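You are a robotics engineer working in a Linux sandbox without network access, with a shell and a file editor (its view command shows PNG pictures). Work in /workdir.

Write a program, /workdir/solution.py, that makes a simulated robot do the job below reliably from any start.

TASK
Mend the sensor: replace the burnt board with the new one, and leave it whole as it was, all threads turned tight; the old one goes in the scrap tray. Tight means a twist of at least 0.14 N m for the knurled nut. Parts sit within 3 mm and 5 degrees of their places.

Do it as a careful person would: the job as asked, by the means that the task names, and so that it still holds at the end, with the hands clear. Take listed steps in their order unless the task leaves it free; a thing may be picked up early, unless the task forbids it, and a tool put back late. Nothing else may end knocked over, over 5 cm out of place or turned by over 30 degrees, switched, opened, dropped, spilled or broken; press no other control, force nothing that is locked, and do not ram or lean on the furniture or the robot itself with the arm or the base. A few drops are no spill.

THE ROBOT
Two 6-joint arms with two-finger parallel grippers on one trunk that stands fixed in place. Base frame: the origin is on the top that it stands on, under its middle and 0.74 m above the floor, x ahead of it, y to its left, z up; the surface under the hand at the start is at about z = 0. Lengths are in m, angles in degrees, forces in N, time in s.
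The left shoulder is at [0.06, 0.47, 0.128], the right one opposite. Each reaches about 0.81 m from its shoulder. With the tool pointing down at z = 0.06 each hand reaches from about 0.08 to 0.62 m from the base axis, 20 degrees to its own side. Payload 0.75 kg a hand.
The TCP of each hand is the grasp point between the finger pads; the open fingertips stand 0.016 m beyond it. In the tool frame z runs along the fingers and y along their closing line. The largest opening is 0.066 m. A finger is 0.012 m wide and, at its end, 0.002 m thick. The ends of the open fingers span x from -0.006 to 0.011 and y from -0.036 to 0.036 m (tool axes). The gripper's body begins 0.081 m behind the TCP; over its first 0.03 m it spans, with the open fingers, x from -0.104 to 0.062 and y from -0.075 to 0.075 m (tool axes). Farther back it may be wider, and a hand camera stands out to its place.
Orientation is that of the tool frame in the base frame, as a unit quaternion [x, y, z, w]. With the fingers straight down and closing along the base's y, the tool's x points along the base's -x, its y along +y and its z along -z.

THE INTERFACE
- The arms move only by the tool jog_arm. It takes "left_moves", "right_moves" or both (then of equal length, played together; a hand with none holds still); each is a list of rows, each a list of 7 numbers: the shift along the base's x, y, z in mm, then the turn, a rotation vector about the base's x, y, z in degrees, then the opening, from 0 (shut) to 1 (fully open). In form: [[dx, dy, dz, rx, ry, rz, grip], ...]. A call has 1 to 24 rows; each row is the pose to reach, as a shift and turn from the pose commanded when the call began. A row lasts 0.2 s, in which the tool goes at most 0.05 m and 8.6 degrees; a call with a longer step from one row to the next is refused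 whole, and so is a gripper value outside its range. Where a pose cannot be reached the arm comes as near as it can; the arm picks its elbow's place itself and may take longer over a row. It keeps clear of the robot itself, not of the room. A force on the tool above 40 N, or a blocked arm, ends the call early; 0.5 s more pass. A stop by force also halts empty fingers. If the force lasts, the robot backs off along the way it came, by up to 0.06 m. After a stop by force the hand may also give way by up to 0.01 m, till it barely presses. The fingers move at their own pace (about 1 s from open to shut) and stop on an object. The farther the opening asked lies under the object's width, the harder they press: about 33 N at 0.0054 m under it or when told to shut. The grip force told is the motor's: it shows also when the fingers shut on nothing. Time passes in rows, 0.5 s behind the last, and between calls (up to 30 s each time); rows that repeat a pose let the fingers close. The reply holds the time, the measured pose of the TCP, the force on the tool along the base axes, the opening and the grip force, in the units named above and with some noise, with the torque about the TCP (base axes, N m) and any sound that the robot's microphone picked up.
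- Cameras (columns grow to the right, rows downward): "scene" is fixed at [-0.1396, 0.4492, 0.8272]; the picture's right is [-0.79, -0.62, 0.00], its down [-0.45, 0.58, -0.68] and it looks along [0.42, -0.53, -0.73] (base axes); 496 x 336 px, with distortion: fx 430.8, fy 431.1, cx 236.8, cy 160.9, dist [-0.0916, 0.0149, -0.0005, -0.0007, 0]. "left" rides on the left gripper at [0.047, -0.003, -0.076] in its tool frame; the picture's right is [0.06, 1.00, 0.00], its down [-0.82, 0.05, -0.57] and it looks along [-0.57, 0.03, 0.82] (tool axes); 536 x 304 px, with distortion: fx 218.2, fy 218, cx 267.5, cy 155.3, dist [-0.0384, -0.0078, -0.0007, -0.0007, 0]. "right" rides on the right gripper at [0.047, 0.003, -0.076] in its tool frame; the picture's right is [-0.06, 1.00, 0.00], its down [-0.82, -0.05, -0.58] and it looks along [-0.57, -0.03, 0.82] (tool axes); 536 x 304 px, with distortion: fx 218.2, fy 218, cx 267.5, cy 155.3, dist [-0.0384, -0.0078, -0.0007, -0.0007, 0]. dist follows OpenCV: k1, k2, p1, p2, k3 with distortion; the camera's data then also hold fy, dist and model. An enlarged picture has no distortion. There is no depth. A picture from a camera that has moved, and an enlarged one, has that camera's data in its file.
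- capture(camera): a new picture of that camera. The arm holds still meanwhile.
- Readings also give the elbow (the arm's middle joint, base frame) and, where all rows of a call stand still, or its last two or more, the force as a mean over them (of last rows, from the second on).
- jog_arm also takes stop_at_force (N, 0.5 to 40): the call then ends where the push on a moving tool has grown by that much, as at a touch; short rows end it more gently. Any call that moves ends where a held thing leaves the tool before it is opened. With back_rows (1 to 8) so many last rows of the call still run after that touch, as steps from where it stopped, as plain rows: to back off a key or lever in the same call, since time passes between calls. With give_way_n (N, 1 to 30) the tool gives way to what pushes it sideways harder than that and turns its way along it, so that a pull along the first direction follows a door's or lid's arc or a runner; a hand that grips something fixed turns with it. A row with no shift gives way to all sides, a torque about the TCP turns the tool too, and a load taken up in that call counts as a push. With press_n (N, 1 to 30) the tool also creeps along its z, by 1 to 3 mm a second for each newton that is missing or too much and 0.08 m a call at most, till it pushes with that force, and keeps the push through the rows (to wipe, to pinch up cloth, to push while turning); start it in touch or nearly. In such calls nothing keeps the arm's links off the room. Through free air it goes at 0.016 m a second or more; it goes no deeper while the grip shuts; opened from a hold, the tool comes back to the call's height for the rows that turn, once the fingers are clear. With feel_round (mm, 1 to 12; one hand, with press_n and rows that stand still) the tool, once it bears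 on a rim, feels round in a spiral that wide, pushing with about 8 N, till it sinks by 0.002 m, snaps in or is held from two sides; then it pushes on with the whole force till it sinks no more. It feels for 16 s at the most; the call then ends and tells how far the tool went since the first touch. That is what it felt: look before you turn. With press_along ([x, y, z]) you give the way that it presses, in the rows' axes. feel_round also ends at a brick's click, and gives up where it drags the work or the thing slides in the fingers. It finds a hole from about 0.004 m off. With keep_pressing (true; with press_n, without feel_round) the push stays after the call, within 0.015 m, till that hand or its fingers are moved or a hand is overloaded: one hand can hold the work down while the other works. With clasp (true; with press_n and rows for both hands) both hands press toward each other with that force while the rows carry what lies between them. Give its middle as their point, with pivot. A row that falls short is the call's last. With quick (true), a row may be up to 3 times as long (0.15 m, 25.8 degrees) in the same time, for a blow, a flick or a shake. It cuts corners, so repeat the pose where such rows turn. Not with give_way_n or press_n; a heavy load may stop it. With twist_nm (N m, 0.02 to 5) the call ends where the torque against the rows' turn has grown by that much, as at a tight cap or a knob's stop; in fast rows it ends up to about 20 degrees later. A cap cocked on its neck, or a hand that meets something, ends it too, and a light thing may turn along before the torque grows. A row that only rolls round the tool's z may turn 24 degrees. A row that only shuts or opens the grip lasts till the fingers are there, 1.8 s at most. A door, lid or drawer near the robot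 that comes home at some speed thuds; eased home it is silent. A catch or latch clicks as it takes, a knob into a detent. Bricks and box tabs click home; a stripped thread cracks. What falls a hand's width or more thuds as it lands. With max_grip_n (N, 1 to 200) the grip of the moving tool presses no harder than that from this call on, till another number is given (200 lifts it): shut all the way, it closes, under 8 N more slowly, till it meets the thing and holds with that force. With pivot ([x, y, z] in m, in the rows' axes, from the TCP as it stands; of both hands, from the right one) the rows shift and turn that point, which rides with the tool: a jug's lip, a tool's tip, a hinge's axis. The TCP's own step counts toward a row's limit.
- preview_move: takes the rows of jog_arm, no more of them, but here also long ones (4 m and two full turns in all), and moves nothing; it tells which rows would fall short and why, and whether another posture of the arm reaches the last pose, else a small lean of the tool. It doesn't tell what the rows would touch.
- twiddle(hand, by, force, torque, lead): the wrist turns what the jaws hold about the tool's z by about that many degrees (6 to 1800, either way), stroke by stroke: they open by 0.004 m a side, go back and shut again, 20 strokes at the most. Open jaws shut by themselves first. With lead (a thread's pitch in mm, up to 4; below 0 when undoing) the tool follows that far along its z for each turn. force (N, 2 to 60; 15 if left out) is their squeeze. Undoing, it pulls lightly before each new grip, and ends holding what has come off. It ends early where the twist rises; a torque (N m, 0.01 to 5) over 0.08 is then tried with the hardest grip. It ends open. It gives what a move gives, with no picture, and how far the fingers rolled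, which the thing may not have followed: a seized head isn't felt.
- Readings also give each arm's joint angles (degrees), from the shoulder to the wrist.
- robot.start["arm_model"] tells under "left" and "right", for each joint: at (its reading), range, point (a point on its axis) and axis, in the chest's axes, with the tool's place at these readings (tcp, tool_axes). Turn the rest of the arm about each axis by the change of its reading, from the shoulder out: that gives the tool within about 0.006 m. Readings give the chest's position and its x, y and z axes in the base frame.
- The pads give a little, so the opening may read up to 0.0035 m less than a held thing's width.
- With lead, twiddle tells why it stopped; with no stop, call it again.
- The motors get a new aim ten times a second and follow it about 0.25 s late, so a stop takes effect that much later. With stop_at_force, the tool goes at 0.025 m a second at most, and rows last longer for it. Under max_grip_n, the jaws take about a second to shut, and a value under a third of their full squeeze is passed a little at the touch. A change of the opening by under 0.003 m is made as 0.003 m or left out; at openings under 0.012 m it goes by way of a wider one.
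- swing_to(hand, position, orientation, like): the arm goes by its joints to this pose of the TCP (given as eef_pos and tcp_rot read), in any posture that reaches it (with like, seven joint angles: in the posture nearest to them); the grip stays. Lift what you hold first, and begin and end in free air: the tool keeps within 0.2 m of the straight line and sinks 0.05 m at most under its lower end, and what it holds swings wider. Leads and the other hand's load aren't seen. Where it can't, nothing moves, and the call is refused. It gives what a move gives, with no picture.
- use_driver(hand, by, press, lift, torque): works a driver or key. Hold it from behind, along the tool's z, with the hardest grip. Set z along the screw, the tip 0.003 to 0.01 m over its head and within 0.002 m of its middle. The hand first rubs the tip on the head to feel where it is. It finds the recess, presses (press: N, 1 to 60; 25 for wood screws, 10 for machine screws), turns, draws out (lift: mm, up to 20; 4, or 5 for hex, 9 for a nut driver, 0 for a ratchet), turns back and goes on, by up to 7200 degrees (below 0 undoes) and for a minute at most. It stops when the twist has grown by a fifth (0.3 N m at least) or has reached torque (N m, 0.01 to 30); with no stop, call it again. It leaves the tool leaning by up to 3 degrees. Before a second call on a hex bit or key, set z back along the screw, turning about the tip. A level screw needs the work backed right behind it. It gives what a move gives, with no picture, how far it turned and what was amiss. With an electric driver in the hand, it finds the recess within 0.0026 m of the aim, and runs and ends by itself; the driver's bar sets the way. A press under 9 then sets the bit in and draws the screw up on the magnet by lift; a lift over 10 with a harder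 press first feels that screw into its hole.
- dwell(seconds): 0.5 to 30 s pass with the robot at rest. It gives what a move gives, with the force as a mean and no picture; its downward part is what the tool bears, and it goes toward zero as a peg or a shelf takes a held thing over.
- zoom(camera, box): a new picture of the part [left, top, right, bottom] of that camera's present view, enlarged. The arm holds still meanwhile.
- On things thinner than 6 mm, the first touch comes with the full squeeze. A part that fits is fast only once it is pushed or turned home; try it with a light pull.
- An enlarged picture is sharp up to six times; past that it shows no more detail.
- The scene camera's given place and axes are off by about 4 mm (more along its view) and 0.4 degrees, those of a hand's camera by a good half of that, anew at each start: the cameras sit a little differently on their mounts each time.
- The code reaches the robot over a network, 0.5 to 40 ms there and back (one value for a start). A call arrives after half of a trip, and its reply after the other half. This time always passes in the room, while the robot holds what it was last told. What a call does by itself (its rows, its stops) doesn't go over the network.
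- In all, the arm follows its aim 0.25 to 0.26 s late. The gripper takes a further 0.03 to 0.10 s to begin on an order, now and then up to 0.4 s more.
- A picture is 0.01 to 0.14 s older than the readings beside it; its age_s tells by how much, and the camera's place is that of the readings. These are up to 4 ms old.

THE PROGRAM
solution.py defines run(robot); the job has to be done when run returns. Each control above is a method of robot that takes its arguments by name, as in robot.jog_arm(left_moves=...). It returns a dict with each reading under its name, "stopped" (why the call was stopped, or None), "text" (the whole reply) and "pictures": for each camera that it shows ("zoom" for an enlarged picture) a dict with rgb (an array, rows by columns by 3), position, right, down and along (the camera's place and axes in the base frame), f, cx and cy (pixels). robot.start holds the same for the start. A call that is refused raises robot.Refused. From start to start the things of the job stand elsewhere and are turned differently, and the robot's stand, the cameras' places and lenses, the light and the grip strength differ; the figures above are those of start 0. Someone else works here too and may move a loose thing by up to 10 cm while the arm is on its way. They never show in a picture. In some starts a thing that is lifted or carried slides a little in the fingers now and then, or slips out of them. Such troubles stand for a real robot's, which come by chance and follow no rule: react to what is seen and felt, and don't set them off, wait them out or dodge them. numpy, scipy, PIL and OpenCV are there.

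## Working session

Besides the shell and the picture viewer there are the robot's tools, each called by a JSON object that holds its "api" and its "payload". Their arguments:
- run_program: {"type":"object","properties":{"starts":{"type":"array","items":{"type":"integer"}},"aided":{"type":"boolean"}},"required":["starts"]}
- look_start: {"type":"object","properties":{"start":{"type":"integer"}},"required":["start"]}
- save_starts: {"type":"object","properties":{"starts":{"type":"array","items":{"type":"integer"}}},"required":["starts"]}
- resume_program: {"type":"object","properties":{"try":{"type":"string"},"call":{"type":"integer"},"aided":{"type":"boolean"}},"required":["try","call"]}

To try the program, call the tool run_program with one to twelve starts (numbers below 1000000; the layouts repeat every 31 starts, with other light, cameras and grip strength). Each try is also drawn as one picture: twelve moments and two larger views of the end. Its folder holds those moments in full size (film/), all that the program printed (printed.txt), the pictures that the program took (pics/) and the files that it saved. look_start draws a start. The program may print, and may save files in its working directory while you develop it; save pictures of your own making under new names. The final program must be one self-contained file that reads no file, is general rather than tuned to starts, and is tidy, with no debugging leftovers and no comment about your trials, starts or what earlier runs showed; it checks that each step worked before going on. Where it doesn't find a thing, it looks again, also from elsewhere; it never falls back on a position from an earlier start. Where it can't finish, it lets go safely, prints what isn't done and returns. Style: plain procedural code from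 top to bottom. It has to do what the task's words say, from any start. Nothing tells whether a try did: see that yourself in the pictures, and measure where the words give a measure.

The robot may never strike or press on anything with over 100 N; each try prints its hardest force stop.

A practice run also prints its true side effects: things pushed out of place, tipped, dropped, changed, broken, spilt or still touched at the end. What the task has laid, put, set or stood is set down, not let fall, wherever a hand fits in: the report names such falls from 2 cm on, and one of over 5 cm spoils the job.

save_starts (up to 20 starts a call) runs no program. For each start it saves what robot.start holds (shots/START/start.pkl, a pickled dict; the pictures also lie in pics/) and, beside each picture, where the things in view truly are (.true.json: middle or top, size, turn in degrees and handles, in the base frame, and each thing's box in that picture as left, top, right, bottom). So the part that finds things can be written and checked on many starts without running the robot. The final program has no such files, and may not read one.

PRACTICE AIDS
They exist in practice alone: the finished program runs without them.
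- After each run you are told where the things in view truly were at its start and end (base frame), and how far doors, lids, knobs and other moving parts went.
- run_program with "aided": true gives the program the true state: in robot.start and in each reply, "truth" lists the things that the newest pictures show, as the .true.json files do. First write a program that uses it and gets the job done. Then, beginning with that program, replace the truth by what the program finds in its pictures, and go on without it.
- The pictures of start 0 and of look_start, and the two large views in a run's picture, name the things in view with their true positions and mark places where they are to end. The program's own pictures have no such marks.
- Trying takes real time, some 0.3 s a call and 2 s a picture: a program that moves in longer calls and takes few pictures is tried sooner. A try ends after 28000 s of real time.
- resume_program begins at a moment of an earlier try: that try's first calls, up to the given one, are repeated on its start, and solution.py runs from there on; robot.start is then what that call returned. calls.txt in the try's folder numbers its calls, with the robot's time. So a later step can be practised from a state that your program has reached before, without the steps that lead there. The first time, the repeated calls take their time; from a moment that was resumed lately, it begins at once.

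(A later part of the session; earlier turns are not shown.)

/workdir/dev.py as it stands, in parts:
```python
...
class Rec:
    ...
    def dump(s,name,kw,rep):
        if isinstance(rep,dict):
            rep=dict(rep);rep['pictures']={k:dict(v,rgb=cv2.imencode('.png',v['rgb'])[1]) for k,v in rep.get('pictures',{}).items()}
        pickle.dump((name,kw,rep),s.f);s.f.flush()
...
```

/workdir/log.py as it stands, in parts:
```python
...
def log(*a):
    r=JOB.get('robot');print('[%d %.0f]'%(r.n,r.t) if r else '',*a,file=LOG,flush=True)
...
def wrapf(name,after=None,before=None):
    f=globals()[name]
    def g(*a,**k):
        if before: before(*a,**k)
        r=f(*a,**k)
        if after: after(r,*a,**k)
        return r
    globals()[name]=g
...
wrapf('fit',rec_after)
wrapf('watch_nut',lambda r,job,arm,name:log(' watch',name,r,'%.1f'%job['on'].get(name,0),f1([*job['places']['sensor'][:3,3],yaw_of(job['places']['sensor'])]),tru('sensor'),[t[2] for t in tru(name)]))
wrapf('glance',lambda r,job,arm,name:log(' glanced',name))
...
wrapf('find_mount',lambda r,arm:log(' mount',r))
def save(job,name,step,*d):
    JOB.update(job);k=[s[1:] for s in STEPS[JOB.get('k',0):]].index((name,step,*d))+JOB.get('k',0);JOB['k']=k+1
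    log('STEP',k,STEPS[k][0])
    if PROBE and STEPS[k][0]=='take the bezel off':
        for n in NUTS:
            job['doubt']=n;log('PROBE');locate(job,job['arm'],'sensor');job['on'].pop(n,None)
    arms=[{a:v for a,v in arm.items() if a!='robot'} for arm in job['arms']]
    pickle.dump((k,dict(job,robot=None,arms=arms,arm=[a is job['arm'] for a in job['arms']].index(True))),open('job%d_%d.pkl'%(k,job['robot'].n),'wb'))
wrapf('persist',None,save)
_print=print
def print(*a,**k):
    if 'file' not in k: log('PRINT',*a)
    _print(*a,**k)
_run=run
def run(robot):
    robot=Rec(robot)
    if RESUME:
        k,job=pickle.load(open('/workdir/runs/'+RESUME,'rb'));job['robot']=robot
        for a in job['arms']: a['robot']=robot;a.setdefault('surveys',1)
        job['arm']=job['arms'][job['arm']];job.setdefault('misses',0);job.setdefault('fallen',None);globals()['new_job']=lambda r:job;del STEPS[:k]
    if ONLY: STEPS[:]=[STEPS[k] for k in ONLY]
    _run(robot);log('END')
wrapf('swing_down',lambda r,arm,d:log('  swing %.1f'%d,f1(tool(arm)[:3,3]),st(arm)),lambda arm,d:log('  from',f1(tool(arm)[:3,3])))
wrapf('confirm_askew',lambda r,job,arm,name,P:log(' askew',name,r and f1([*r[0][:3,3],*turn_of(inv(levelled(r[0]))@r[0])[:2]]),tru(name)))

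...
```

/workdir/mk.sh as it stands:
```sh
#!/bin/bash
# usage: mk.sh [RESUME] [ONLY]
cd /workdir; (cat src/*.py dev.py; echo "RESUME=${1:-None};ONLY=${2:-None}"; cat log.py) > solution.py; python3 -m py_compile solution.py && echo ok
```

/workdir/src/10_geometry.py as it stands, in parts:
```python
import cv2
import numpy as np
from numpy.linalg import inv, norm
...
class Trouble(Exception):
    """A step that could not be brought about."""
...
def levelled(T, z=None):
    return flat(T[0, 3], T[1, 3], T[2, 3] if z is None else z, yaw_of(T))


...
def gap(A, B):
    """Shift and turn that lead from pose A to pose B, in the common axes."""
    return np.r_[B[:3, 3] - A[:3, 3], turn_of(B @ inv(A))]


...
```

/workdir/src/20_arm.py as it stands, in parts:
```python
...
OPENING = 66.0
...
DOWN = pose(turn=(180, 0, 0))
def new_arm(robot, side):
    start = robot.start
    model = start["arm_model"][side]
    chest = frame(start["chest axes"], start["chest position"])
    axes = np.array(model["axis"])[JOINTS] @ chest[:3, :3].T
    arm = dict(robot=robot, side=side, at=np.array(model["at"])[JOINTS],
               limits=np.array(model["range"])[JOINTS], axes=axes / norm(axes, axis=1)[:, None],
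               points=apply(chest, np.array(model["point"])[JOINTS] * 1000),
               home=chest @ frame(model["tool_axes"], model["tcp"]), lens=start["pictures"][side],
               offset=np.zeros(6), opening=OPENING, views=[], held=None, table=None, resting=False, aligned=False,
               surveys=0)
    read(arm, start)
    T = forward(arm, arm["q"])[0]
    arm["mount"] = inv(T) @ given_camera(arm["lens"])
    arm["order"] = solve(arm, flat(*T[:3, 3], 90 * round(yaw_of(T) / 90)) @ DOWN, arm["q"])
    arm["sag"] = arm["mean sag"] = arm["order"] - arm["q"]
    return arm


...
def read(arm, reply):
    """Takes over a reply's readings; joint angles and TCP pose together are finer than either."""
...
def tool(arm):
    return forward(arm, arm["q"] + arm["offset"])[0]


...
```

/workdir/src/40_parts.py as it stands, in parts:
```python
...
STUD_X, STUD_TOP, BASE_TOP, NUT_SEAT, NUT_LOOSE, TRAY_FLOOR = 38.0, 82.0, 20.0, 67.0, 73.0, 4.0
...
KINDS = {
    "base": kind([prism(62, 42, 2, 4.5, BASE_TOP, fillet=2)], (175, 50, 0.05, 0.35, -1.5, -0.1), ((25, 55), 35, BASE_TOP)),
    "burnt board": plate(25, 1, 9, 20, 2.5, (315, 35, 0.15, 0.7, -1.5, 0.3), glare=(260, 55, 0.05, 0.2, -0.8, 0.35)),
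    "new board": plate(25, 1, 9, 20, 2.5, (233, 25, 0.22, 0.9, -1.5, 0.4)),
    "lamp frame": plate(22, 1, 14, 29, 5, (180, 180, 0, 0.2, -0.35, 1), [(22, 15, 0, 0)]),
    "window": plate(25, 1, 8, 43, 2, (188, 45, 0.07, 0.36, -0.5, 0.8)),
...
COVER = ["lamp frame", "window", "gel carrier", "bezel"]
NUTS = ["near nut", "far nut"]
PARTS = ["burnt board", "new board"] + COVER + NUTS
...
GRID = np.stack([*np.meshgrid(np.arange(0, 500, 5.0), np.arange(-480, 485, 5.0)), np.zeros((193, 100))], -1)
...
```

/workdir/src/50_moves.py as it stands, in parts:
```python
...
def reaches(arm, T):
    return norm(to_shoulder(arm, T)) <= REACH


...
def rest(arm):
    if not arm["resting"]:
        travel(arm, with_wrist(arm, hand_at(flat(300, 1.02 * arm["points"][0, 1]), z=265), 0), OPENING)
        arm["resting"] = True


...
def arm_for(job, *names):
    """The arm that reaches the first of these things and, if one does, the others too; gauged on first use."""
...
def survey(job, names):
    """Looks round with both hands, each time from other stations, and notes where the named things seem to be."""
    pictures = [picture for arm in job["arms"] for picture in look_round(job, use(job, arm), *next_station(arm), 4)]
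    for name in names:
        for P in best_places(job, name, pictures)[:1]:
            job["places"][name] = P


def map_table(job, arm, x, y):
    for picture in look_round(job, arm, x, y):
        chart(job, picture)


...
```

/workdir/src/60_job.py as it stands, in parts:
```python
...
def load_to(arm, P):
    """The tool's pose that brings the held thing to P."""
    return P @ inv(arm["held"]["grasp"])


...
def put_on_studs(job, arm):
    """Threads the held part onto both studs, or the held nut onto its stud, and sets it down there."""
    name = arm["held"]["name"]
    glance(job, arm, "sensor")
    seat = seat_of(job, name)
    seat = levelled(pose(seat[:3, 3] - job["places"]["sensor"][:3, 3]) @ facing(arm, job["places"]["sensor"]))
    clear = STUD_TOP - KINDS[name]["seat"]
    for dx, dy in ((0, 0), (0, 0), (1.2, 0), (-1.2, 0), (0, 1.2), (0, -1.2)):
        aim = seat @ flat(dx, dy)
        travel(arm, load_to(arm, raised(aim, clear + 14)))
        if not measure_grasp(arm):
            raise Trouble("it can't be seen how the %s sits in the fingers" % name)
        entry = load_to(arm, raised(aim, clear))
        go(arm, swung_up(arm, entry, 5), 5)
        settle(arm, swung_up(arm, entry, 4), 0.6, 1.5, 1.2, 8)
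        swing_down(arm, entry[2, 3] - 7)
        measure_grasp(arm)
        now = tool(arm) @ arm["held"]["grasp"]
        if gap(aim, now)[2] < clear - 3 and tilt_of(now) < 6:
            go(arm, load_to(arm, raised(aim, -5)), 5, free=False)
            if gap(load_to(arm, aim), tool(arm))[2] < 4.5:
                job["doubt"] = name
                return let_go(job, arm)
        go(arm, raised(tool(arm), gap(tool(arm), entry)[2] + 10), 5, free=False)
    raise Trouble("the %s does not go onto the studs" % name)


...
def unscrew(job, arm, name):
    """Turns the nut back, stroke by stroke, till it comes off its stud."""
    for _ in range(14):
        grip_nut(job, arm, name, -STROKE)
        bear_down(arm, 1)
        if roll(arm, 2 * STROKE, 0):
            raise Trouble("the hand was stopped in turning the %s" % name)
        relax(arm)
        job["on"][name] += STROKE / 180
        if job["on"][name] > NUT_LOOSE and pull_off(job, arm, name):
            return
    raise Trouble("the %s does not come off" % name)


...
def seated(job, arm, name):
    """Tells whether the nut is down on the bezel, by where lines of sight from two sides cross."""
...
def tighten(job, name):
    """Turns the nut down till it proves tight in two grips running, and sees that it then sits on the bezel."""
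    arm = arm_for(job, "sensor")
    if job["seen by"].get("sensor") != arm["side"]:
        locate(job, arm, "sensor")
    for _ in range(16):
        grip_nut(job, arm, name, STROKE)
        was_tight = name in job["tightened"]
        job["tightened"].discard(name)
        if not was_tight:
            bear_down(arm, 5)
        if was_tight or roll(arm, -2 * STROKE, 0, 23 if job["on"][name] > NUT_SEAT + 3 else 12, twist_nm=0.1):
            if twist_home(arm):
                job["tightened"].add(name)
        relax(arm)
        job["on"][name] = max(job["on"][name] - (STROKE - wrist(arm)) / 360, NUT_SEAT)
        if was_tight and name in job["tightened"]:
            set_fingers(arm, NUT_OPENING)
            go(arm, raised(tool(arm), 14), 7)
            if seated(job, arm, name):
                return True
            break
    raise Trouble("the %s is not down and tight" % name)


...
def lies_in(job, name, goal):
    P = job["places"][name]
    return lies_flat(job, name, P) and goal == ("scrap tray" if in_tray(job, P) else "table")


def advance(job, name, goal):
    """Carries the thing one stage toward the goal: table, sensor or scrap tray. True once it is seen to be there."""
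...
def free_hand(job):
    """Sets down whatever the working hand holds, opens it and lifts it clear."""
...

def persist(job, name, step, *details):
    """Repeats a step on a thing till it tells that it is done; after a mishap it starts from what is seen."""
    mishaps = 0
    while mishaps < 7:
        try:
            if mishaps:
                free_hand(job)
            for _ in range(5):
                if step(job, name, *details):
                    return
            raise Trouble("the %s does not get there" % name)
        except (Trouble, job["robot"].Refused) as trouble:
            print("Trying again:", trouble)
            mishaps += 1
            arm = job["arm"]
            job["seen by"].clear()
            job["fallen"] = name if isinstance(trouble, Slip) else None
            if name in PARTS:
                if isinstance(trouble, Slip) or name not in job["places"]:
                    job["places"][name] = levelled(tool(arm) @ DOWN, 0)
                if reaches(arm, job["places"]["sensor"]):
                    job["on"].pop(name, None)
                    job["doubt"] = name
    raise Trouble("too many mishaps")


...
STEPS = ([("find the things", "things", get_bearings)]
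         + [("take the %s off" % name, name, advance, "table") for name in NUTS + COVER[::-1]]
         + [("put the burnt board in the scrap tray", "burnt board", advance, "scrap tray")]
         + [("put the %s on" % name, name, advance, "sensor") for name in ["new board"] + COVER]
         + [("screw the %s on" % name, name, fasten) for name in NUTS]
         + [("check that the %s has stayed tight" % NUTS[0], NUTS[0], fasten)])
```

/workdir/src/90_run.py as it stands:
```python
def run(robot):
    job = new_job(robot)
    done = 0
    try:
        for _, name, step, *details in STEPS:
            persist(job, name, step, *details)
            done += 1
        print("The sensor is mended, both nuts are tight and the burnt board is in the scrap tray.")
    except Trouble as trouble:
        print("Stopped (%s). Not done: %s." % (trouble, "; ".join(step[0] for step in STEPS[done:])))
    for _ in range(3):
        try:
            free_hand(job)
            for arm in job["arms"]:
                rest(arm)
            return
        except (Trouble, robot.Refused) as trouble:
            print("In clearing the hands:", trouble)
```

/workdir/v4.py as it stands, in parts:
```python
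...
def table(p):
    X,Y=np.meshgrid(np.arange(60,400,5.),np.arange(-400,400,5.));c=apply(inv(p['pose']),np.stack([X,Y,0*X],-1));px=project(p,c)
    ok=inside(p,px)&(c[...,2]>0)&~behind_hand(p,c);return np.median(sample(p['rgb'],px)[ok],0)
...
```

View /workdir/m.png

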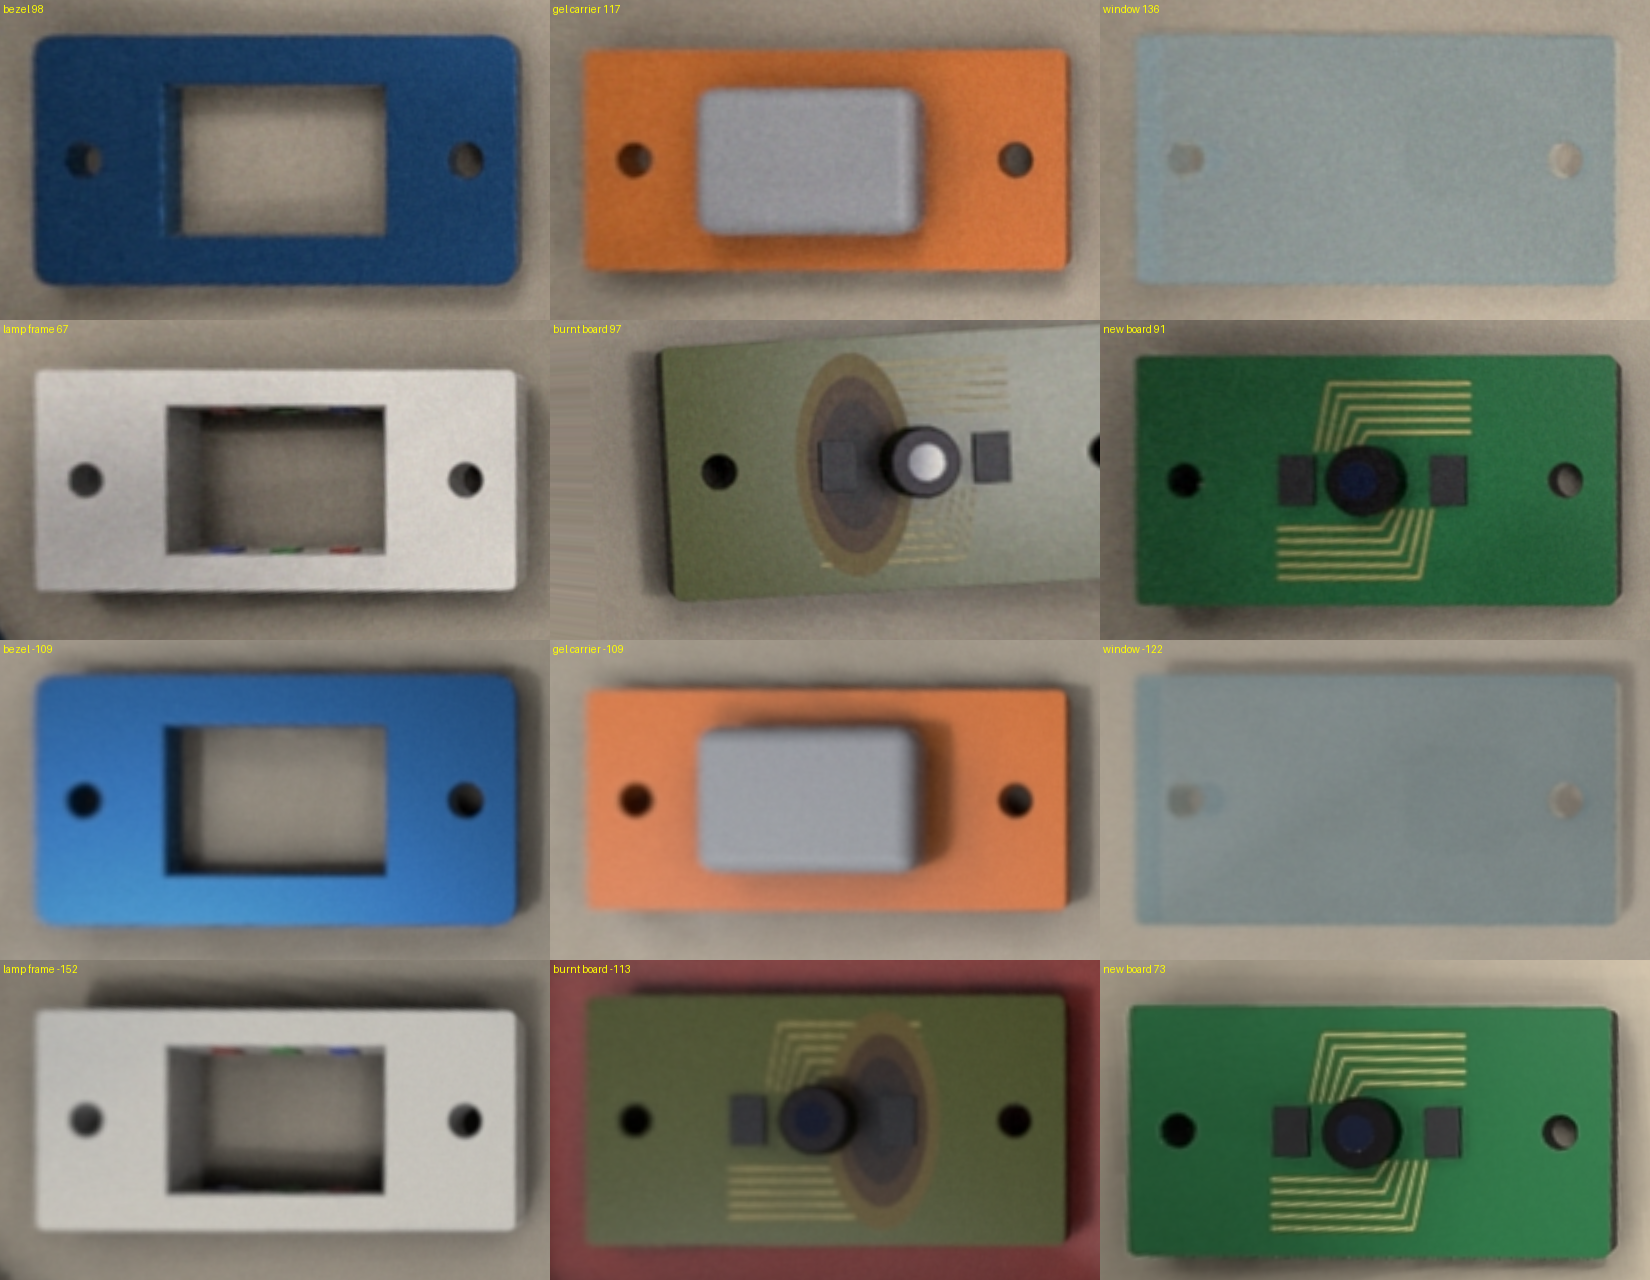

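```bash
cd /workdir && python3 - <<'E'
def sub(f,a,b):
    s=open(f).read();assert s.count(a)==1,(f,a,s.count(a));open(f,'w').write(s.replace(a,b))
sub('src/10_geometry.py','import cv2\n','''"""Mends the gel touch sensor with two soft arms and their hand cameras.

The two knurled nuts and the four cover parts come off the studs and are laid on bare table. The burnt board
goes into the scrap tray, the new board and the cover go back on, and the nuts are turned tight.

Things are found by fitting their edges to pictures, and each arm learns the errors of its own readings from
such fits. Poses are 4 x 4 matrices in the base frame; lengths are in mm and angles in degrees.
"""
import cv2
''')
sub('src/60_job.py','''            if gap(load_to(arm, aim), tool(arm))[2] < 4.5:
''','''            if abs(gap(load_to(arm, aim), tool(arm))[2]) < 4.3:
''')
sub('src/60_job.py','''            if seated(job, arm, name):
                return True
''','''            if seated(job, arm, name):
                job["seen by"].pop("sensor")  # the twist may have turned it
                return True
''')
sub('src/60_job.py','''    """Turns the nut back, stroke by stroke, till it comes off its stud."""
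''','''    """Turns the nut back, stroke by stroke, till it comes off its stud."""
    job["tightened"].discard(name)
''')
sub('src/20_arm.py','''offset=np.zeros(6), opening=OPENING, views=[], held=None, table=None, resting=False, aligned=False,
               surveys=0)''','''table=np.median(start["pictures"][side]["rgb"], (0, 1)), offset=np.zeros(6), opening=OPENING,
               views=[], held=None, resting=False, aligned=False, surveys=0)''')
s=open('src/60_job.py').read()
a=s.index('def persist(')
s=s[:a]+'''def persist(job, step, name, *details):
    """Repeats a step on a thing till it tells that it is done; after a mishap it starts from what is seen."""
    for mishaps in range(7):
        try:
            if mishaps:
                free_hand(job)
            for _ in range(5):
                if step(job, name, *details):
                    return
            raise Trouble("the %s does not get there" % name)
        except (Trouble, job["robot"].Refused) as trouble:
            print("Trying again:", trouble)
            job["seen by"].clear()
            job["fallen"] = name if isinstance(trouble, Slip) else None
            if name in PARTS:
                if isinstance(trouble, Slip) or name not in job["places"]:
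                    job["places"][name] = levelled(tool(job["arm"]) @ DOWN, 0)
                if reaches(job["arm"], job["places"]["sensor"]):
                    job["on"].pop(name, None)
                    job["doubt"] = name
    raise Trouble("too many mishaps with the %s" % name)


def get_bearings(job, name):
    """Finds the named thing, the new board and the tray, and maps the bare table round the first."""
    wanted = (name, "new board", "scrap tray")
    survey(job, wanted)
    for thing in wanted:
        if thing not in job["places"]:
            raise Trouble("the %s is not to be seen" % thing)
    map_table(job, arm_for(job, name), *job["places"][name][:2, 3])
    return True


def fasten(job, name):
    """Brings the nut onto its stud, if it is not there, and turns it tight."""
    return advance(job, name, "sensor") and tighten(job, name)


def new_job(robot):
    arms = [new_arm(robot, side) for side in ("left", "right")]
    return {
        "robot": robot,
        "arms": arms,
        "arm": arms[0],  # the one at work
        "on": {name: KINDS[name]["seat"] for name in ["burnt board"] + COVER} | dict.fromkeys(NUTS, NUT_SEAT),
        "doubt": None,  # a part of which it is not known whether it is on the sensor
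        "tightened": set(NUTS),
        "places": {},  # where each thing was last seen or put
        "seen by": {},  # and by which arm
        "bare": np.zeros(GRID.shape[:2], bool),  # the cells of GRID with nothing on them
        "fallen": None,  # a part that has slipped and is not yet taken up again
        "misses": 0,  # grips that have failed in a row
    }


def mend(job):
    persist(job, get_bearings, "sensor")
    for name in NUTS + COVER[::-1]:
        persist(job, advance, name, "table")
    persist(job, advance, "burnt board", "scrap tray")
    for name in ["new board"] + COVER:
        persist(job, advance, name, "sensor")
    for name in NUTS:
        persist(job, fasten, name)
    persist(job, fasten, NUTS[0])  # tightening the second nut may have eased the first


def not_done(job):
    """What the job still lacks, by what was last seen and felt."""
    lacks = ["the %s is not on the sensor" % name for name in ["new board"] + COVER + NUTS if name not in job["on"]]
    lacks += ["the %s is not tight" % name for name in NUTS if name in job["on"] and name not in job["tightened"]]
    if not ("burnt board" in job["places"] and "burnt board" not in job["on"] and lies_in(job, "burnt board", "scrap tray")):
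        lacks.append("the burnt board is not in the scrap tray")
    return lacks


def clear_hands(job):
    for _ in range(3):
        try:
            free_hand(job)
            for arm in job["arms"]:
                rest(arm)
            return
        except (Trouble, job["robot"].Refused) as trouble:
            print("In clearing the hands:", trouble)


'''
open('src/60_job.py','w').write(s)
open('src/90_run.py','w').write('''def run(robot):
    job = new_job(robot)
    try:
        mend(job)
        print("The sensor is mended, both nuts are tight and the burnt board is in the scrap tray.")
    except Trouble as trouble:
        print("Stopped after %s. Not done: %s." % (trouble, "; ".join(not_done(job)) or "the last check of the nuts"))
    finally:
        clear_hands(job)
''')
s=open('log.py').read()
a=s.index('def save(');b=s.index('_print=print')
s=s[:a]+'''_persist=persist;SKIP=[0]
def persist(job,step,name,*d):
    JOB.update(job);k=JOB.get('k',0);JOB['k']=k+1
    if k<SKIP[0] or ONLY and k not in ONLY: return
    log('STEP',k,step.__name__,name,*d)
    arms=[{a:v for a,v in arm.items() if a!='robot'} for arm in job['arms']]
    pickle.dump((k,dict(job,robot=None,arms=arms,arm=[a is job['arm'] for a in job['arms']].index(True))),open('job%d_%d.pkl'%(k,job['robot'].n),'wb'))
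    _persist(job,step,name,*d)
'''+s[b:]
s=s.replace(";del STEPS[:k]",";SKIP[0]=k").replace("    if ONLY: STEPS[:]=[STEPS[k] for k in ONLY]\n","")
s=s.replace("log(' watch',name,r,","log(' watch',name,r is not None,")
s+="wrapf('seated',lambda r,job,arm,name:log(' seated',name,r,'%.1f'%job['on'].get(name,0)))\n"
open('log.py','w').write(s)
E
./mk.sh None None; python3 -m pyflakes <(cat src/*.py) 2>&1 | head; cat src/*.py | awk 'length>125' | wc -l
```

```text
ok
python3.13: No module named pyflakes
6
```

```bash
cd /workdir && cat > src/90_run.py <<'E'
def run(robot):
    job = new_job(robot)
    try:
        mend(job)
        print("The sensor is mended, both nuts are tight and the burnt board is in the scrap tray.")
    except Exception as trouble:
        print("Stopped: %s. Not done: %s." % (trouble, "; ".join(not_done(job)) or "the last check of the nuts"))
    clear_hands(job)
E
cat >> log.py <<'E'
_mend=mend
def mend(job):
    try: _mend(job)
    except Exception:
        import traceback;log(traceback.format_exc());raise
E
./mk.sh None None
```

```text
ok
```

{"api": "run_program", "payload": {"starts": [310,312,313,314,315,319,323,326,327,332,336,339], "aided": true}}

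```text
start 310: the program ran to its end; ended at 1114 s after 949 calls; force stops 0; side effects: none; picture: runs/037_start310/film.png
truly, at the start (base frame, m): sensor base middle [0.186, 0.066, 0.041], turned -121.0 degrees; board middle [0.33, 0.262, 0.008], turned -96.0 degrees; lamp frame middle [0.186, 0.066, 0.036], turned -121.0 degrees; acrylic window middle [0.186, 0.066, 0.047], turned -121.0 degrees; gel carrier middle [0.186, 0.066, 0.06], turned -121.0 degrees; sensor bezel middle [0.186, 0.066, 0.063], turned -121.0 degrees; knurled nut middle [0.205, 0.098, 0.073], turned -121.0 degrees; knurled nut middle [0.166, 0.033, 0.073], turned -121.0 degrees; burnt board middle [0.186, 0.066, 0.028], turned -121.0 degrees; scrap top [0.312, -0.246, 0.004], turned -110.0 degrees; scrap tray middle [0.312, -0.246, 0.013], turned -110.0 degrees; touch sensor leaflet middle [0.534, 0.088, 0.133], turned -81.0 degrees; backdrop cloth middle [0.324, 0.508, 0.02], its own corners [[0.223, 0.583, 0.005], [0.269, 0.487, 0.001], [0.374, 0.417, 0.001], [0.364, 0.628, 0.001]], 28% lying open
truly, at the end (base frame, m): sensor base middle [0.182, 0.067, 0.041], turned -124.0 degrees; board middle [0.182, 0.068, 0.027], turned -125.0 degrees; lamp frame middle [0.182, 0.066, 0.036], turned -125.0 degrees; acrylic window middle [0.182, 0.067, 0.047], turned -125.0 degrees; gel carrier middle [0.182, 0.067, 0.06], turned -125.0 degrees; sensor bezel middle [0.182, 0.066, 0.063], turned -125.0 degrees; knurled nut middle [0.204, 0.099, 0.073], turned 122.0 degrees; knurled nut middle [0.161, 0.036, 0.073], turned 159.0 degrees; burnt board middle [0.313, -0.246, 0.012], turned -111.0 degrees; scrap top [0.312, -0.246, 0.004], turned -110.0 degrees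; backdrop cloth middle [0.324, 0.508, 0.02], its own corners [[0.223, 0.583, 0.005], [0.269, 0.487, 0.001], [0.374, 0.417, 0.001], [0.364, 0.628, 0.001]], 28% lying open; scrap tray middle [0.312, -0.246, 0.013], turned -110.0 degrees
Trying again: the fingers did not get the window
The sensor is mended, both nuts are tight and the burnt board is in the scrap tray.

start 312: the program ran to its end; ended at 1104 s after 972 calls; force stops 0; side effects: none; picture: runs/037_start312/film.png
truly, at the start (base frame, m): sensor base middle [0.144, -0.151, 0.041], turned -133.0 degrees; board middle [0.311, 0.21, 0.008], turned -89.0 degrees; lamp frame middle [0.144, -0.151, 0.036], turned -133.0 degrees; acrylic window middle [0.144, -0.151, 0.047], turned -133.0 degrees; gel carrier middle [0.144, -0.151, 0.06], turned -133.0 degrees; sensor bezel middle [0.144, -0.151, 0.063], turned -133.0 degrees; knurled nut middle [0.171, -0.123, 0.073], turned -133.0 degrees; knurled nut middle [0.118, -0.179, 0.073], turned -133.0 degrees; burnt board middle [0.144, -0.151, 0.028], turned -133.0 degrees; scrap top [0.334, -0.361, 0.004], turned -120.0 degrees; backdrop cloth middle [0.324, 0.408, 0.02], its own corners [[0.223, 0.483, 0.005], [0.269, 0.387, 0.001], [0.374, 0.317, 0.001], [0.364, 0.528, 0.001]], 28% lying open; scrap tray middle [0.334, -0.361, 0.013], turned -120.0 degrees
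truly, at the end (base frame, m): sensor base middle [0.145, -0.153, 0.041], turned -134.0 degrees; board middle [0.145, -0.152, 0.027], turned -134.0 degrees; lamp frame middle [0.146, -0.152, 0.036], turned -134.0 degrees; acrylic window middle [0.146, -0.152, 0.047], turned -134.0 degrees; gel carrier middle [0.146, -0.152, 0.06], turned -134.0 degrees; sensor bezel middle [0.145, -0.152, 0.063], turned -134.0 degrees; knurled nut middle [0.172, -0.126, 0.073], turned 117.0 degrees; knurled nut middle [0.119, -0.18, 0.073], turned 112.0 degrees; burnt board middle [0.335, -0.361, 0.012], turned -119.0 degrees; scrap top [0.334, -0.361, 0.004], turned -120.0 degrees; backdrop cloth middle [0.324, 0.408, 0.02], its own corners [[0.223, 0.483, 0.005], [0.269, 0.387, 0.001], [0.374, 0.317, 0.001], [0.364, 0.528, 0.001]], 28% lying open; scrap tray middle [0.334, -0.361, 0.013], turned -120.0 degrees
Trying again: the bezel slipped from the fingers
The sensor is mended, both nuts are tight and the burnt board is in the scrap tray.

start 313: the program ran to its end; ended at 1131 s after 942 calls; force stops 0; side effects: none; picture: runs/037_start313/film.png
truly, at the start (base frame, m): sensor base middle [0.222, 0.017, 0.041], turned -112.0 degrees; board middle [0.328, 0.316, 0.008], turned -89.0 degrees; lamp frame middle [0.222, 0.017, 0.036], turned -112.0 degrees; acrylic window middle [0.222, 0.017, 0.047], turned -112.0 degrees; gel carrier middle [0.222, 0.017, 0.06], turned -112.0 degrees; sensor bezel middle [0.222, 0.017, 0.063], turned -112.0 degrees; knurled nut middle [0.236, 0.053, 0.073], turned -112.0 degrees; knurled nut middle [0.208, -0.018, 0.073], turned -112.0 degrees; burnt board middle [0.222, 0.017, 0.028], turned -112.0 degrees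; scrap top [0.32, -0.238, 0.004], turned -67.0 degrees; scrap tray middle [0.32, -0.238, 0.013], turned -67.0 degrees; touch sensor leaflet middle [0.531, 0.128, 0.133], turned -83.0 degrees; backdrop cloth middle [0.324, 0.508, 0.02], its own corners [[0.223, 0.583, 0.005], [0.269, 0.487, 0.001], [0.374, 0.417, 0.001], [0.364, 0.628, 0.001]], 28% lying open
truly, at the end (base frame, m): sensor base middle [0.218, 0.018, 0.041], turned -115.0 degrees; board middle [0.218, 0.017, 0.027], turned -115.0 degrees; lamp frame middle [0.218, 0.017, 0.036], turned -115.0 degrees; acrylic window middle [0.218, 0.018, 0.047], turned -115.0 degrees; gel carrier middle [0.218, 0.019, 0.06], turned -115.0 degrees; sensor bezel middle [0.218, 0.019, 0.063], turned -115.0 degrees; knurled nut middle [0.234, 0.053, 0.073], turned 126.0 degrees; knurled nut middle [0.202, -0.016, 0.073], turned 136.0 degrees; burnt board middle [0.315, -0.24, 0.012], turned -68.0 degrees; scrap top [0.316, -0.24, 0.004], turned -67.0 degrees; backdrop cloth middle [0.324, 0.508, 0.02], its own corners [[0.223, 0.583, 0.005], [0.269, 0.487, 0.001], [0.374, 0.417, 0.001], [0.364, 0.628, 0.001]], 28% lying open; scrap tray middle [0.316, -0.24, 0.013], turned -67.0 degrees
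The sensor is mended, both nuts are tight and the burnt board is in the scrap tray.

start 314: the program ran to its end; ended at 1124 s after 980 calls; force stops 0; side effects: none; picture: runs/037_start314/film.png
truly, at the start (base frame, m): sensor base middle [0.154, 0.017, 0.041], turned -131.0 degrees; board middle [0.32, 0.257, 0.008], turned -103.0 degrees; lamp frame middle [0.154, 0.017, 0.036], turned -131.0 degrees; acrylic window middle [0.154, 0.017, 0.047], turned -131.0 degrees; gel carrier middle [0.154, 0.017, 0.06], turned -131.0 degrees; sensor bezel middle [0.154, 0.017, 0.063], turned -131.0 degrees; knurled nut middle [0.179, 0.046, 0.073], turned -131.0 degrees; knurled nut middle [0.129, -0.012, 0.073], turned -131.0 degrees; burnt board middle [0.154, 0.017, 0.028], turned -131.0 degrees; scrap top [0.333, -0.24, 0.004], turned -101.0 degrees; scrap tray middle [0.333, -0.24, 0.013], turned -101.0 degrees; touch sensor leaflet middle [0.541, 0.124, 0.133], turned -104.0 degrees
truly, at the end (base frame, m): sensor base middle [0.158, 0.012, 0.041], turned -132.0 degrees; board middle [0.157, 0.011, 0.027], turned -132.0 degrees; lamp frame middle [0.158, 0.012, 0.036], turned -132.0 degrees; acrylic window middle [0.158, 0.012, 0.047], turned -132.0 degrees; gel carrier middle [0.157, 0.012, 0.06], turned -132.0 degrees; sensor bezel middle [0.158, 0.013, 0.063], turned -132.0 degrees; knurled nut middle [0.183, 0.04, 0.073], turned 137.0 degrees; knurled nut middle [0.132, -0.017, 0.073], turned 132.0 degrees; burnt board middle [0.333, -0.238, 0.012], turned -101.0 degrees; scrap top [0.333, -0.24, 0.004], turned -101.0 degrees; backdrop cloth middle [0.324, 0.508, 0.02], its own corners [[0.223, 0.583, 0.005], [0.269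, 0.487, 0.001], [0.374, 0.417, 0.001], [0.364, 0.628, 0.001]], 28% lying open; scrap tray middle [0.333, -0.24, 0.013], turned -101.0 degrees
The sensor is mended, both nuts are tight and the burnt board is in the scrap tray.

start 315: the program ran to its end; ended at 1067 s after 894 calls; force stops 0; side effects: none; picture: runs/037_start315/film.png
truly, at the start (base frame, m): sensor base middle [0.143, -0.044, 0.041], turned -115.0 degrees; board middle [0.302, 0.282, 0.008], turned -96.0 degrees; lamp frame middle [0.143, -0.044, 0.036], turned -115.0 degrees; acrylic window middle [0.143, -0.044, 0.047], turned -115.0 degrees; gel carrier middle [0.143, -0.044, 0.06], turned -115.0 degrees; sensor bezel middle [0.143, -0.044, 0.063], turned -115.0 degrees; knurled nut middle [0.159, -0.009, 0.073], turned -115.0 degrees; knurled nut middle [0.126, -0.078, 0.073], turned -115.0 degrees; burnt board middle [0.143, -0.044, 0.028], turned -115.0 degrees; scrap top [0.304, -0.238, 0.004], turned -106.0 degrees; touch sensor leaflet middle [0.548, 0.041, 0.133], turned -77.0 degrees; scrap tray middle [0.304, -0.238, 0.013], turned -106.0 degrees
truly, at the end (base frame, m): sensor base middle [0.142, -0.044, 0.041], turned -115.0 degrees; board middle [0.142, -0.043, 0.027], turned -115.0 degrees; lamp frame middle [0.142, -0.043, 0.036], turned -115.0 degrees; acrylic window middle [0.142, -0.043, 0.047], turned -115.0 degrees; gel carrier middle [0.143, -0.043, 0.06], turned -115.0 degrees; sensor bezel middle [0.143, -0.043, 0.063], turned -115.0 degrees; knurled nut middle [0.159, -0.01, 0.073], turned 172.0 degrees; knurled nut middle [0.126, -0.078, 0.073], turned 163.0 degrees; burnt board middle [0.303, -0.238, 0.012], turned -106.0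 degrees; scrap top [0.304, -0.238, 0.004], turned -106.0 degrees; backdrop cloth middle [0.324, 0.508, 0.02], its own corners [[0.223, 0.583, 0.005], [0.269, 0.487, 0.001], [0.374, 0.417, 0.001], [0.364, 0.628, 0.001]], 28% lying open; scrap tray middle [0.304, -0.238, 0.013], turned -106.0 degrees
The sensor is mended, both nuts are tight and the burnt board is in the scrap tray.

start 319: the program ran to its end; ended at 1146 s after 934 calls; force stops 0; side effects: none; picture: runs/037_start319/film.png
truly, at the start (base frame, m): sensor base middle [0.143, 0.142, 0.041], turned -139.0 degrees; board middle [0.29, 0.269, 0.008], turned -106.0 degrees; lamp frame middle [0.143, 0.142, 0.036], turned -139.0 degrees; acrylic window middle [0.143, 0.142, 0.047], turned -139.0 degrees; gel carrier middle [0.143, 0.142, 0.06], turned -139.0 degrees; sensor bezel middle [0.143, 0.142, 0.063], turned -139.0 degrees; knurled nut middle [0.171, 0.167, 0.073], turned -139.0 degrees; knurled nut middle [0.114, 0.117, 0.073], turned -139.0 degrees; burnt board middle [0.143, 0.142, 0.028], turned -139.0 degrees; scrap top [0.333, -0.124, 0.004], turned -83.0 degrees; backdrop cloth middle [0.324, 0.508, 0.02], its own corners [[0.223, 0.583, 0.005], [0.269, 0.487, 0.001], [0.374, 0.417, 0.001], [0.364, 0.628, 0.001]], 28% lying open; scrap tray middle [0.333, -0.124, 0.013], turned -83.0 degrees
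truly, at the end (base frame, m): sensor base middle [0.141, 0.144, 0.041], turned -139.0 degrees; board middle [0.142, 0.144, 0.027], turned -139.0 degrees; lamp frame middle [0.141, 0.143, 0.036], turned -139.0 degrees; acrylic window middle [0.141, 0.144, 0.047], turned -139.0 degrees; gel carrier middle [0.141, 0.143, 0.06], turned -139.0 degrees; sensor bezel middle [0.141, 0.143, 0.063], turned -139.0 degrees; knurled nut middle [0.17, 0.169, 0.073], turned 94.0 degrees; knurled nut middle [0.113, 0.119, 0.073], turned 107.0 degrees; burnt board middle [0.331, -0.124, 0.012], turned -83.0 degrees; scrap top [0.333, -0.124, 0.004], turned -83.0 degrees; backdrop cloth middle [0.324, 0.508, 0.02], its own corners [[0.223, 0.583, 0.005], [0.269, 0.487, 0.001], [0.374, 0.417, 0.001], [0.364, 0.628, 0.001]], 28% lying open
The sensor is mended, both nuts are tight and the burnt board is in the scrap tray.

start 323: the program ran to its end; ended at 1159 s after 999 calls; force stops 0; side effects: none; picture: runs/037_start323/film.png
truly, at the start (base frame, m): sensor base middle [0.288, -0.07, 0.041], turned -45.0 degrees; board middle [0.248, 0.208, 0.008], turned -85.0 degrees; lamp frame middle [0.288, -0.07, 0.036], turned -45.0 degrees; acrylic window middle [0.288, -0.07, 0.047], turned -45.0 degrees; gel carrier middle [0.288, -0.07, 0.06], turned -45.0 degrees; sensor bezel middle [0.288, -0.07, 0.063], turned -45.0 degrees; knurled nut middle [0.261, -0.043, 0.073], turned -45.0 degrees; knurled nut middle [0.315, -0.097, 0.073], turned -45.0 degrees; burnt board middle [0.288, -0.07, 0.028], turned -45.0 degrees; scrap top [0.279, -0.331, 0.004], turned -78.0 degrees; touch sensor leaflet middle [0.505, -0.049, 0.133], turned -82.0 degrees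; scrap tray middle [0.279, -0.331, 0.013], turned -78.0 degrees
truly, at the end (base frame, m): sensor base middle [0.286, -0.072, 0.041], turned -43.0 degrees; board middle [0.285, -0.071, 0.027], turned -43.0 degrees; lamp frame middle [0.286, -0.071, 0.036], turned -43.0 degrees; acrylic window middle [0.285, -0.071, 0.047], turned -43.0 degrees; gel carrier middle [0.285, -0.071, 0.06], turned -43.0 degrees; sensor bezel middle [0.285, -0.071, 0.063], turned -43.0 degrees; knurled nut middle [0.258, -0.046, 0.073], turned -44.0 degrees; knurled nut middle [0.314, -0.097, 0.073], turned -23.0 degrees; burnt board middle [0.279, -0.329, 0.012], turned -78.0 degrees; scrap top [0.279, -0.331, 0.004], turned -78.0 degrees; backdrop cloth middle [0.274, 0.408, 0.02], its own corners [[0.173, 0.483, 0.005], [0.219, 0.387, 0.001], [0.324, 0.317, 0.001], [0.314, 0.528, 0.001]], 28% lying open; scrap tray middle [0.279, -0.331, 0.013], turned -78.0 degrees
Trying again: the gel carrier slipped from the fingers
The sensor is mended, both nuts are tight and the burnt board is in the scrap tray.

start 326: the program ran to its end; ended at 1150 s after 963 calls; force stops 0; side effects: none; picture: runs/037_start326/film.png
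truly, at the start (base frame, m): sensor base middle [0.11, 0.196, 0.041], turned -137.0 degrees; board middle [0.294, 0.298, 0.008], turned -90.0 degrees; lamp frame middle [0.11, 0.196, 0.036], turned -137.0 degrees; acrylic window middle [0.11, 0.196, 0.047], turned -137.0 degrees; gel carrier middle [0.11, 0.196, 0.06], turned -137.0 degrees; sensor bezel middle [0.11, 0.196, 0.063], turned -137.0 degrees; knurled nut middle [0.138, 0.222, 0.073], turned -137.0 degrees; knurled nut middle [0.083, 0.17, 0.073], turned -137.0 degrees; burnt board middle [0.11, 0.196, 0.028], turned -137.0 degrees; scrap top [0.268, -0.2, 0.004], turned -60.0 degrees; scrap tray middle [0.268, -0.2, 0.013], turned -60.0 degrees; backdrop cloth middle [0.324, 0.508, 0.02], its own corners [[0.223, 0.583, 0.005], [0.269, 0.487, 0.001], [0.374, 0.417, 0.001], [0.364, 0.628, 0.001]], 28% lying open; touch sensor leaflet middle [0.554, 0.133, 0.133], turned -92.0 degrees
truly, at the end (base frame, m): sensor base middle [0.11, 0.197, 0.041], turned -137.0 degrees; board middle [0.11, 0.197, 0.027], turned -137.0 degrees; lamp frame middle [0.11, 0.197, 0.036], turned -136.0 degrees; acrylic window middle [0.11, 0.196, 0.047], turned -137.0 degrees; gel carrier middle [0.11, 0.196, 0.06], turned -137.0 degrees; sensor bezel middle [0.109, 0.196, 0.063], turned -137.0 degrees; knurled nut middle [0.137, 0.223, 0.073], turned 130.0 degrees; knurled nut middle [0.082, 0.171, 0.073], turned 102.0 degrees; burnt board middle [0.267, -0.2, 0.012], turned -60.0 degrees; scrap top [0.268, -0.2, 0.004], turned -60.0 degrees; backdrop cloth middle [0.324, 0.508, 0.02], its own corners [[0.223, 0.583, 0.005], [0.269, 0.487, 0.001], [0.374, 0.417, 0.001], [0.364, 0.628, 0.001]], 28% lying open; scrap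 tray middle [0.268, -0.2, 0.013], turned -60.0 degrees
The sensor is mended, both nuts are tight and the burnt board is in the scrap tray.

start 327: the program ran to its end; ended at 1093 s after 858 calls; force stops 0; side effects: none; picture: runs/037_start327/film.png
truly, at the start (base frame, m): sensor base middle [0.133, 0.17, 0.041], turned -154.0 degrees; board middle [0.333, 0.27, 0.008], turned -102.0 degrees; lamp frame middle [0.133, 0.17, 0.036], turned -154.0 degrees; acrylic window middle [0.133, 0.17, 0.047], turned -154.0 degrees; gel carrier middle [0.133, 0.17, 0.06], turned -154.0 degrees; sensor bezel middle [0.133, 0.17, 0.063], turned -154.0 degrees; knurled nut middle [0.168, 0.186, 0.073], turned -154.0 degrees; knurled nut middle [0.099, 0.153, 0.073], turned -154.0 degrees; burnt board middle [0.133, 0.17, 0.028], turned -154.0 degrees; scrap top [0.325, -0.137, 0.004], turned -95.0 degrees; backdrop cloth middle [0.324, 0.508, 0.02], its own corners [[0.223, 0.583, 0.005], [0.269, 0.487, 0.001], [0.374, 0.417, 0.001], [0.364, 0.628, 0.001]], 28% lying open; scrap tray middle [0.325, -0.137, 0.013], turned -95.0 degrees; touch sensor leaflet middle [0.548, 0.166, 0.133], turned -89.0 degrees
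truly, at the end (base frame, m): sensor base middle [0.133, 0.17, 0.041], turned -154.0 degrees; board middle [0.134, 0.171, 0.027], turned -154.0 degrees; lamp frame middle [0.133, 0.17, 0.036], turned -154.0 degrees; acrylic window middle [0.132, 0.17, 0.047], turned -154.0 degrees; gel carrier middle [0.133, 0.17, 0.06], turned -154.0 degrees; sensor bezel middle [0.134, 0.171, 0.063], turned -154.0 degrees; knurled nut middle [0.167, 0.187, 0.073], turned 71.0 degrees; knurled nut middle [0.099, 0.154, 0.073], turned 55.0 degrees; burnt board middle [0.325, -0.134, 0.012], turned -95.0 degrees; scrap top [0.325, -0.137, 0.004], turned -95.0 degrees; backdrop cloth middle [0.324, 0.508, 0.02], its own corners [[0.223, 0.583, 0.005], [0.269, 0.487, 0.001], [0.374, 0.417, 0.001], [0.364, 0.628, 0.001]], 28% lying open; scrap tray middle [0.325, -0.137, 0.013], turned -95.0 degrees; touch sensor leaflet middle [0.548, 0.166, 0.133], turned -89.0 degrees
Trying again: the bezel slipped from the fingers
The sensor is mended, both nuts are tight and the burnt board is in the scrap tray.

start 332: the program ran to its end; ended at 866 s after 685 calls; force stops 0; side effects: none; picture: runs/037_start332/film.png
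truly, at the start (base frame, m): sensor base middle [0.195, -0.071, 0.041], turned -93.0 degrees; board middle [0.308, 0.287, 0.008], turned -91.0 degrees; lamp frame middle [0.195, -0.071, 0.036], turned -93.0 degrees; acrylic window middle [0.195, -0.071, 0.047], turned -93.0 degrees; gel carrier middle [0.195, -0.071, 0.06], turned -93.0 degrees; sensor bezel middle [0.195, -0.071, 0.063], turned -93.0 degrees; knurled nut middle [0.197, -0.033, 0.073], turned -93.0 degrees; knurled nut middle [0.193, -0.108, 0.073], turned -93.0 degrees; burnt board middle [0.195, -0.071, 0.028], turned -93.0 degrees; scrap top [0.327, -0.144, 0.004], turned -83.0 degrees; scrap tray middle [0.327, -0.144, 0.013], turned -83.0 degrees; touch sensor leaflet middle [0.547, -0.029, 0.133], turned -103.0 degrees
truly, at the end (base frame, m): sensor base middle [0.195, -0.071, 0.041], turned -93.0 degrees; board middle [0.196, -0.07, 0.028], turned -93.0 degrees; lamp frame middle [0.196, -0.07, 0.036], turned -93.0 degrees; acrylic window middle [0.379, -0.311, 0.004], turned 161.0 degrees; gel carrier middle [0.26, -0.34, 0.01], turned -148.0 degrees; sensor bezel middle [0.189, -0.28, 0.004], turned -125.0 degrees; knurled nut middle [0.098, -0.121, 0.007], turned -125.0 degrees; knurled nut middle [0.118, -0.182, 0.007], turned -112.0 degrees; burnt board middle [0.327, -0.145, 0.012], turned -83.0 degrees; scrap top [0.327, -0.144, 0.004], turned -83.0 degrees; backdrop cloth middle [0.324, 0.508, 0.02], its own corners [[0.223, 0.583, 0.005], [0.269, 0.487, 0.001], [0.374, 0.417, 0.001], [0.364, 0.628, 0.001]], 28% lying open; scrap tray middle [0.327, -0.144, 0.013], turned -83.0 degrees
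Trying again: it can't be seen how the window sits in the fingers
Trying again: it can't be seen how the window sits in the fingers
Trying again: it can't be seen how the window sits in the fingers
Trying again: it can't be seen how the window sits in the fingers
Trying again: it can't be seen how the window sits in the fingers
Trying again: it can't be seen how the window sits in the fingers
Trying again: it can't be seen how the window sits in the fingers
Stopped: too many mishaps with the window. Not done: the window is not on the sensor; the gel carrier is not on the sensor; the bezel is not on the sensor; the near nut is not on the sensor; the far nut is not on the sensor.

start 336: the program ran to its end; ended at 1067 s after 915 calls; force stops 0; side effects: none; picture: runs/037_start336/film.png
truly, at the start (base frame, m): sensor base middle [0.12, -0.156, 0.041], turned -143.0 degrees; board middle [0.294, 0.195, 0.008], turned -91.0 degrees; lamp frame middle [0.12, -0.156, 0.036], turned -143.0 degrees; acrylic window middle [0.12, -0.156, 0.047], turned -143.0 degrees; gel carrier middle [0.12, -0.156, 0.06], turned -143.0 degrees; sensor bezel middle [0.12, -0.156, 0.063], turned -143.0 degrees; knurled nut middle [0.15, -0.133, 0.073], turned -143.0 degrees; knurled nut middle [0.089, -0.178, 0.073], turned -143.0 degrees; burnt board middle [0.12, -0.156, 0.028], turned -143.0 degrees; scrap top [0.298, -0.223, 0.004], turned -79.0 degrees; backdrop cloth middle [0.324, 0.408, 0.02], its own corners [[0.223, 0.483, 0.005], [0.269, 0.387, 0.001], [0.374, 0.317, 0.001], [0.364, 0.528, 0.001]], 28% lying open; scrap tray middle [0.298, -0.223, 0.013], turned -79.0 degrees; touch sensor leaflet middle [0.519, 0.031, 0.133], turned -78.0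 degrees
truly, at the end (base frame, m): sensor base middle [0.12, -0.157, 0.041], turned -143.0 degrees; board middle [0.12, -0.157, 0.027], turned -143.0 degrees; lamp frame middle [0.119, -0.156, 0.036], turned -143.0 degrees; acrylic window middle [0.12, -0.156, 0.047], turned -143.0 degrees; gel carrier middle [0.12, -0.156, 0.06], turned -143.0 degrees; sensor bezel middle [0.12, -0.156, 0.063], turned -143.0 degrees; knurled nut middle [0.15, -0.134, 0.073], turned 121.0 degrees; knurled nut middle [0.09, -0.18, 0.073], turned 136.0 degrees; burnt board middle [0.299, -0.223, 0.012], turned -79.0 degrees; scrap top [0.298, -0.223, 0.004], turned -79.0 degrees; backdrop cloth middle [0.324, 0.408, 0.02], its own corners [[0.223, 0.483, 0.005], [0.269, 0.387, 0.001], [0.374, 0.317, 0.001], [0.364, 0.528, 0.001]], 28% lying open; scrap tray middle [0.298, -0.223, 0.013], turned -79.0 degrees
The sensor is mended, both nuts are tight and the burnt board is in the scrap tray.

start 339: the program ran to its end; ended at 771 s after 617 calls; force stops 1, the hardest at 42 N; side effects: none; picture: runs/037_start339/film.png
truly, at the start (base frame, m): sensor base middle [0.221, 0.038, 0.041], turned -93.0 degrees; board middle [0.309, 0.316, 0.008], turned -85.0 degrees; lamp frame middle [0.221, 0.038, 0.036], turned -93.0 degrees; acrylic window middle [0.221, 0.038, 0.047], turned -93.0 degrees; gel carrier middle [0.221, 0.038, 0.06], turned -93.0 degrees; sensor bezel middle [0.221, 0.038, 0.063], turned -93.0 degrees; knurled nut middle [0.224, 0.076, 0.073], turned -93.0 degrees; knurled nut middle [0.219, 0.0, 0.073], turned -93.0 degrees; burnt board middle [0.221, 0.038, 0.028], turned -93.0 degrees; scrap top [0.331, -0.131, 0.004],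 turned -107.0 degrees; scrap tray middle [0.331, -0.131, 0.013], turned -107.0 degrees; touch sensor leaflet middle [0.549, 0.121, 0.133], turned -85.0 degrees; backdrop cloth middle [0.324, 0.508, 0.02], its own corners [[0.223, 0.583, 0.005], [0.269, 0.487, 0.001], [0.374, 0.417, 0.001], [0.364, 0.628, 0.001]], 28% lying open
truly, at the end (base frame, m): sensor base middle [0.206, 0.032, 0.041], turned -109.0 degrees; board middle [0.207, 0.032, 0.028], turned -109.0 degrees; lamp frame middle [0.198, -0.258, 0.007], turned 74.0 degrees; acrylic window middle [0.114, 0.149, 0.004], turned -81.0 degrees; gel carrier middle [0.204, 0.187, 0.01], turned -63.0 degrees; sensor bezel middle [0.324, 0.129, 0.004], turned -52.0 degrees; knurled nut middle [0.125, 0.06, 0.007], turned -120.0 degrees; knurled nut middle [0.324, 0.038, 0.007], turned -97.0 degrees; burnt board middle [0.332, -0.13, 0.012], turned -106.0 degrees; scrap top [0.331, -0.131, 0.004], turned -107.0 degrees; backdrop cloth middle [0.324, 0.508, 0.02], its own corners [[0.223, 0.583, 0.005], [0.269, 0.487, 0.001], [0.374, 0.417, 0.001], [0.364, 0.628, 0.001]], 28% lying open; scrap tray middle [0.331, -0.131, 0.013], turned -107.0 degrees
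Trying again: the right arm was stopped on its way
Trying again: the right arm was stopped on its way
Trying again: the right arm was stopped on its way
Trying again: the right arm was stopped on its way
Trying again: a place is out of the right arm's reach
Trying again: the lamp frame met something where it was to be set down
Trying again: the right arm was stopped on its way
Stopped: too many mishaps with the lamp frame. Not done: the lamp frame is not on the sensor; the window is not on the sensor; the gel carrier is not on the sensor; the bezel is not on the sensor; the near nut is not on the sensor; the far nut is not on the sensor.
In clearing the hands: the lamp frame met something where it was to be set down
```

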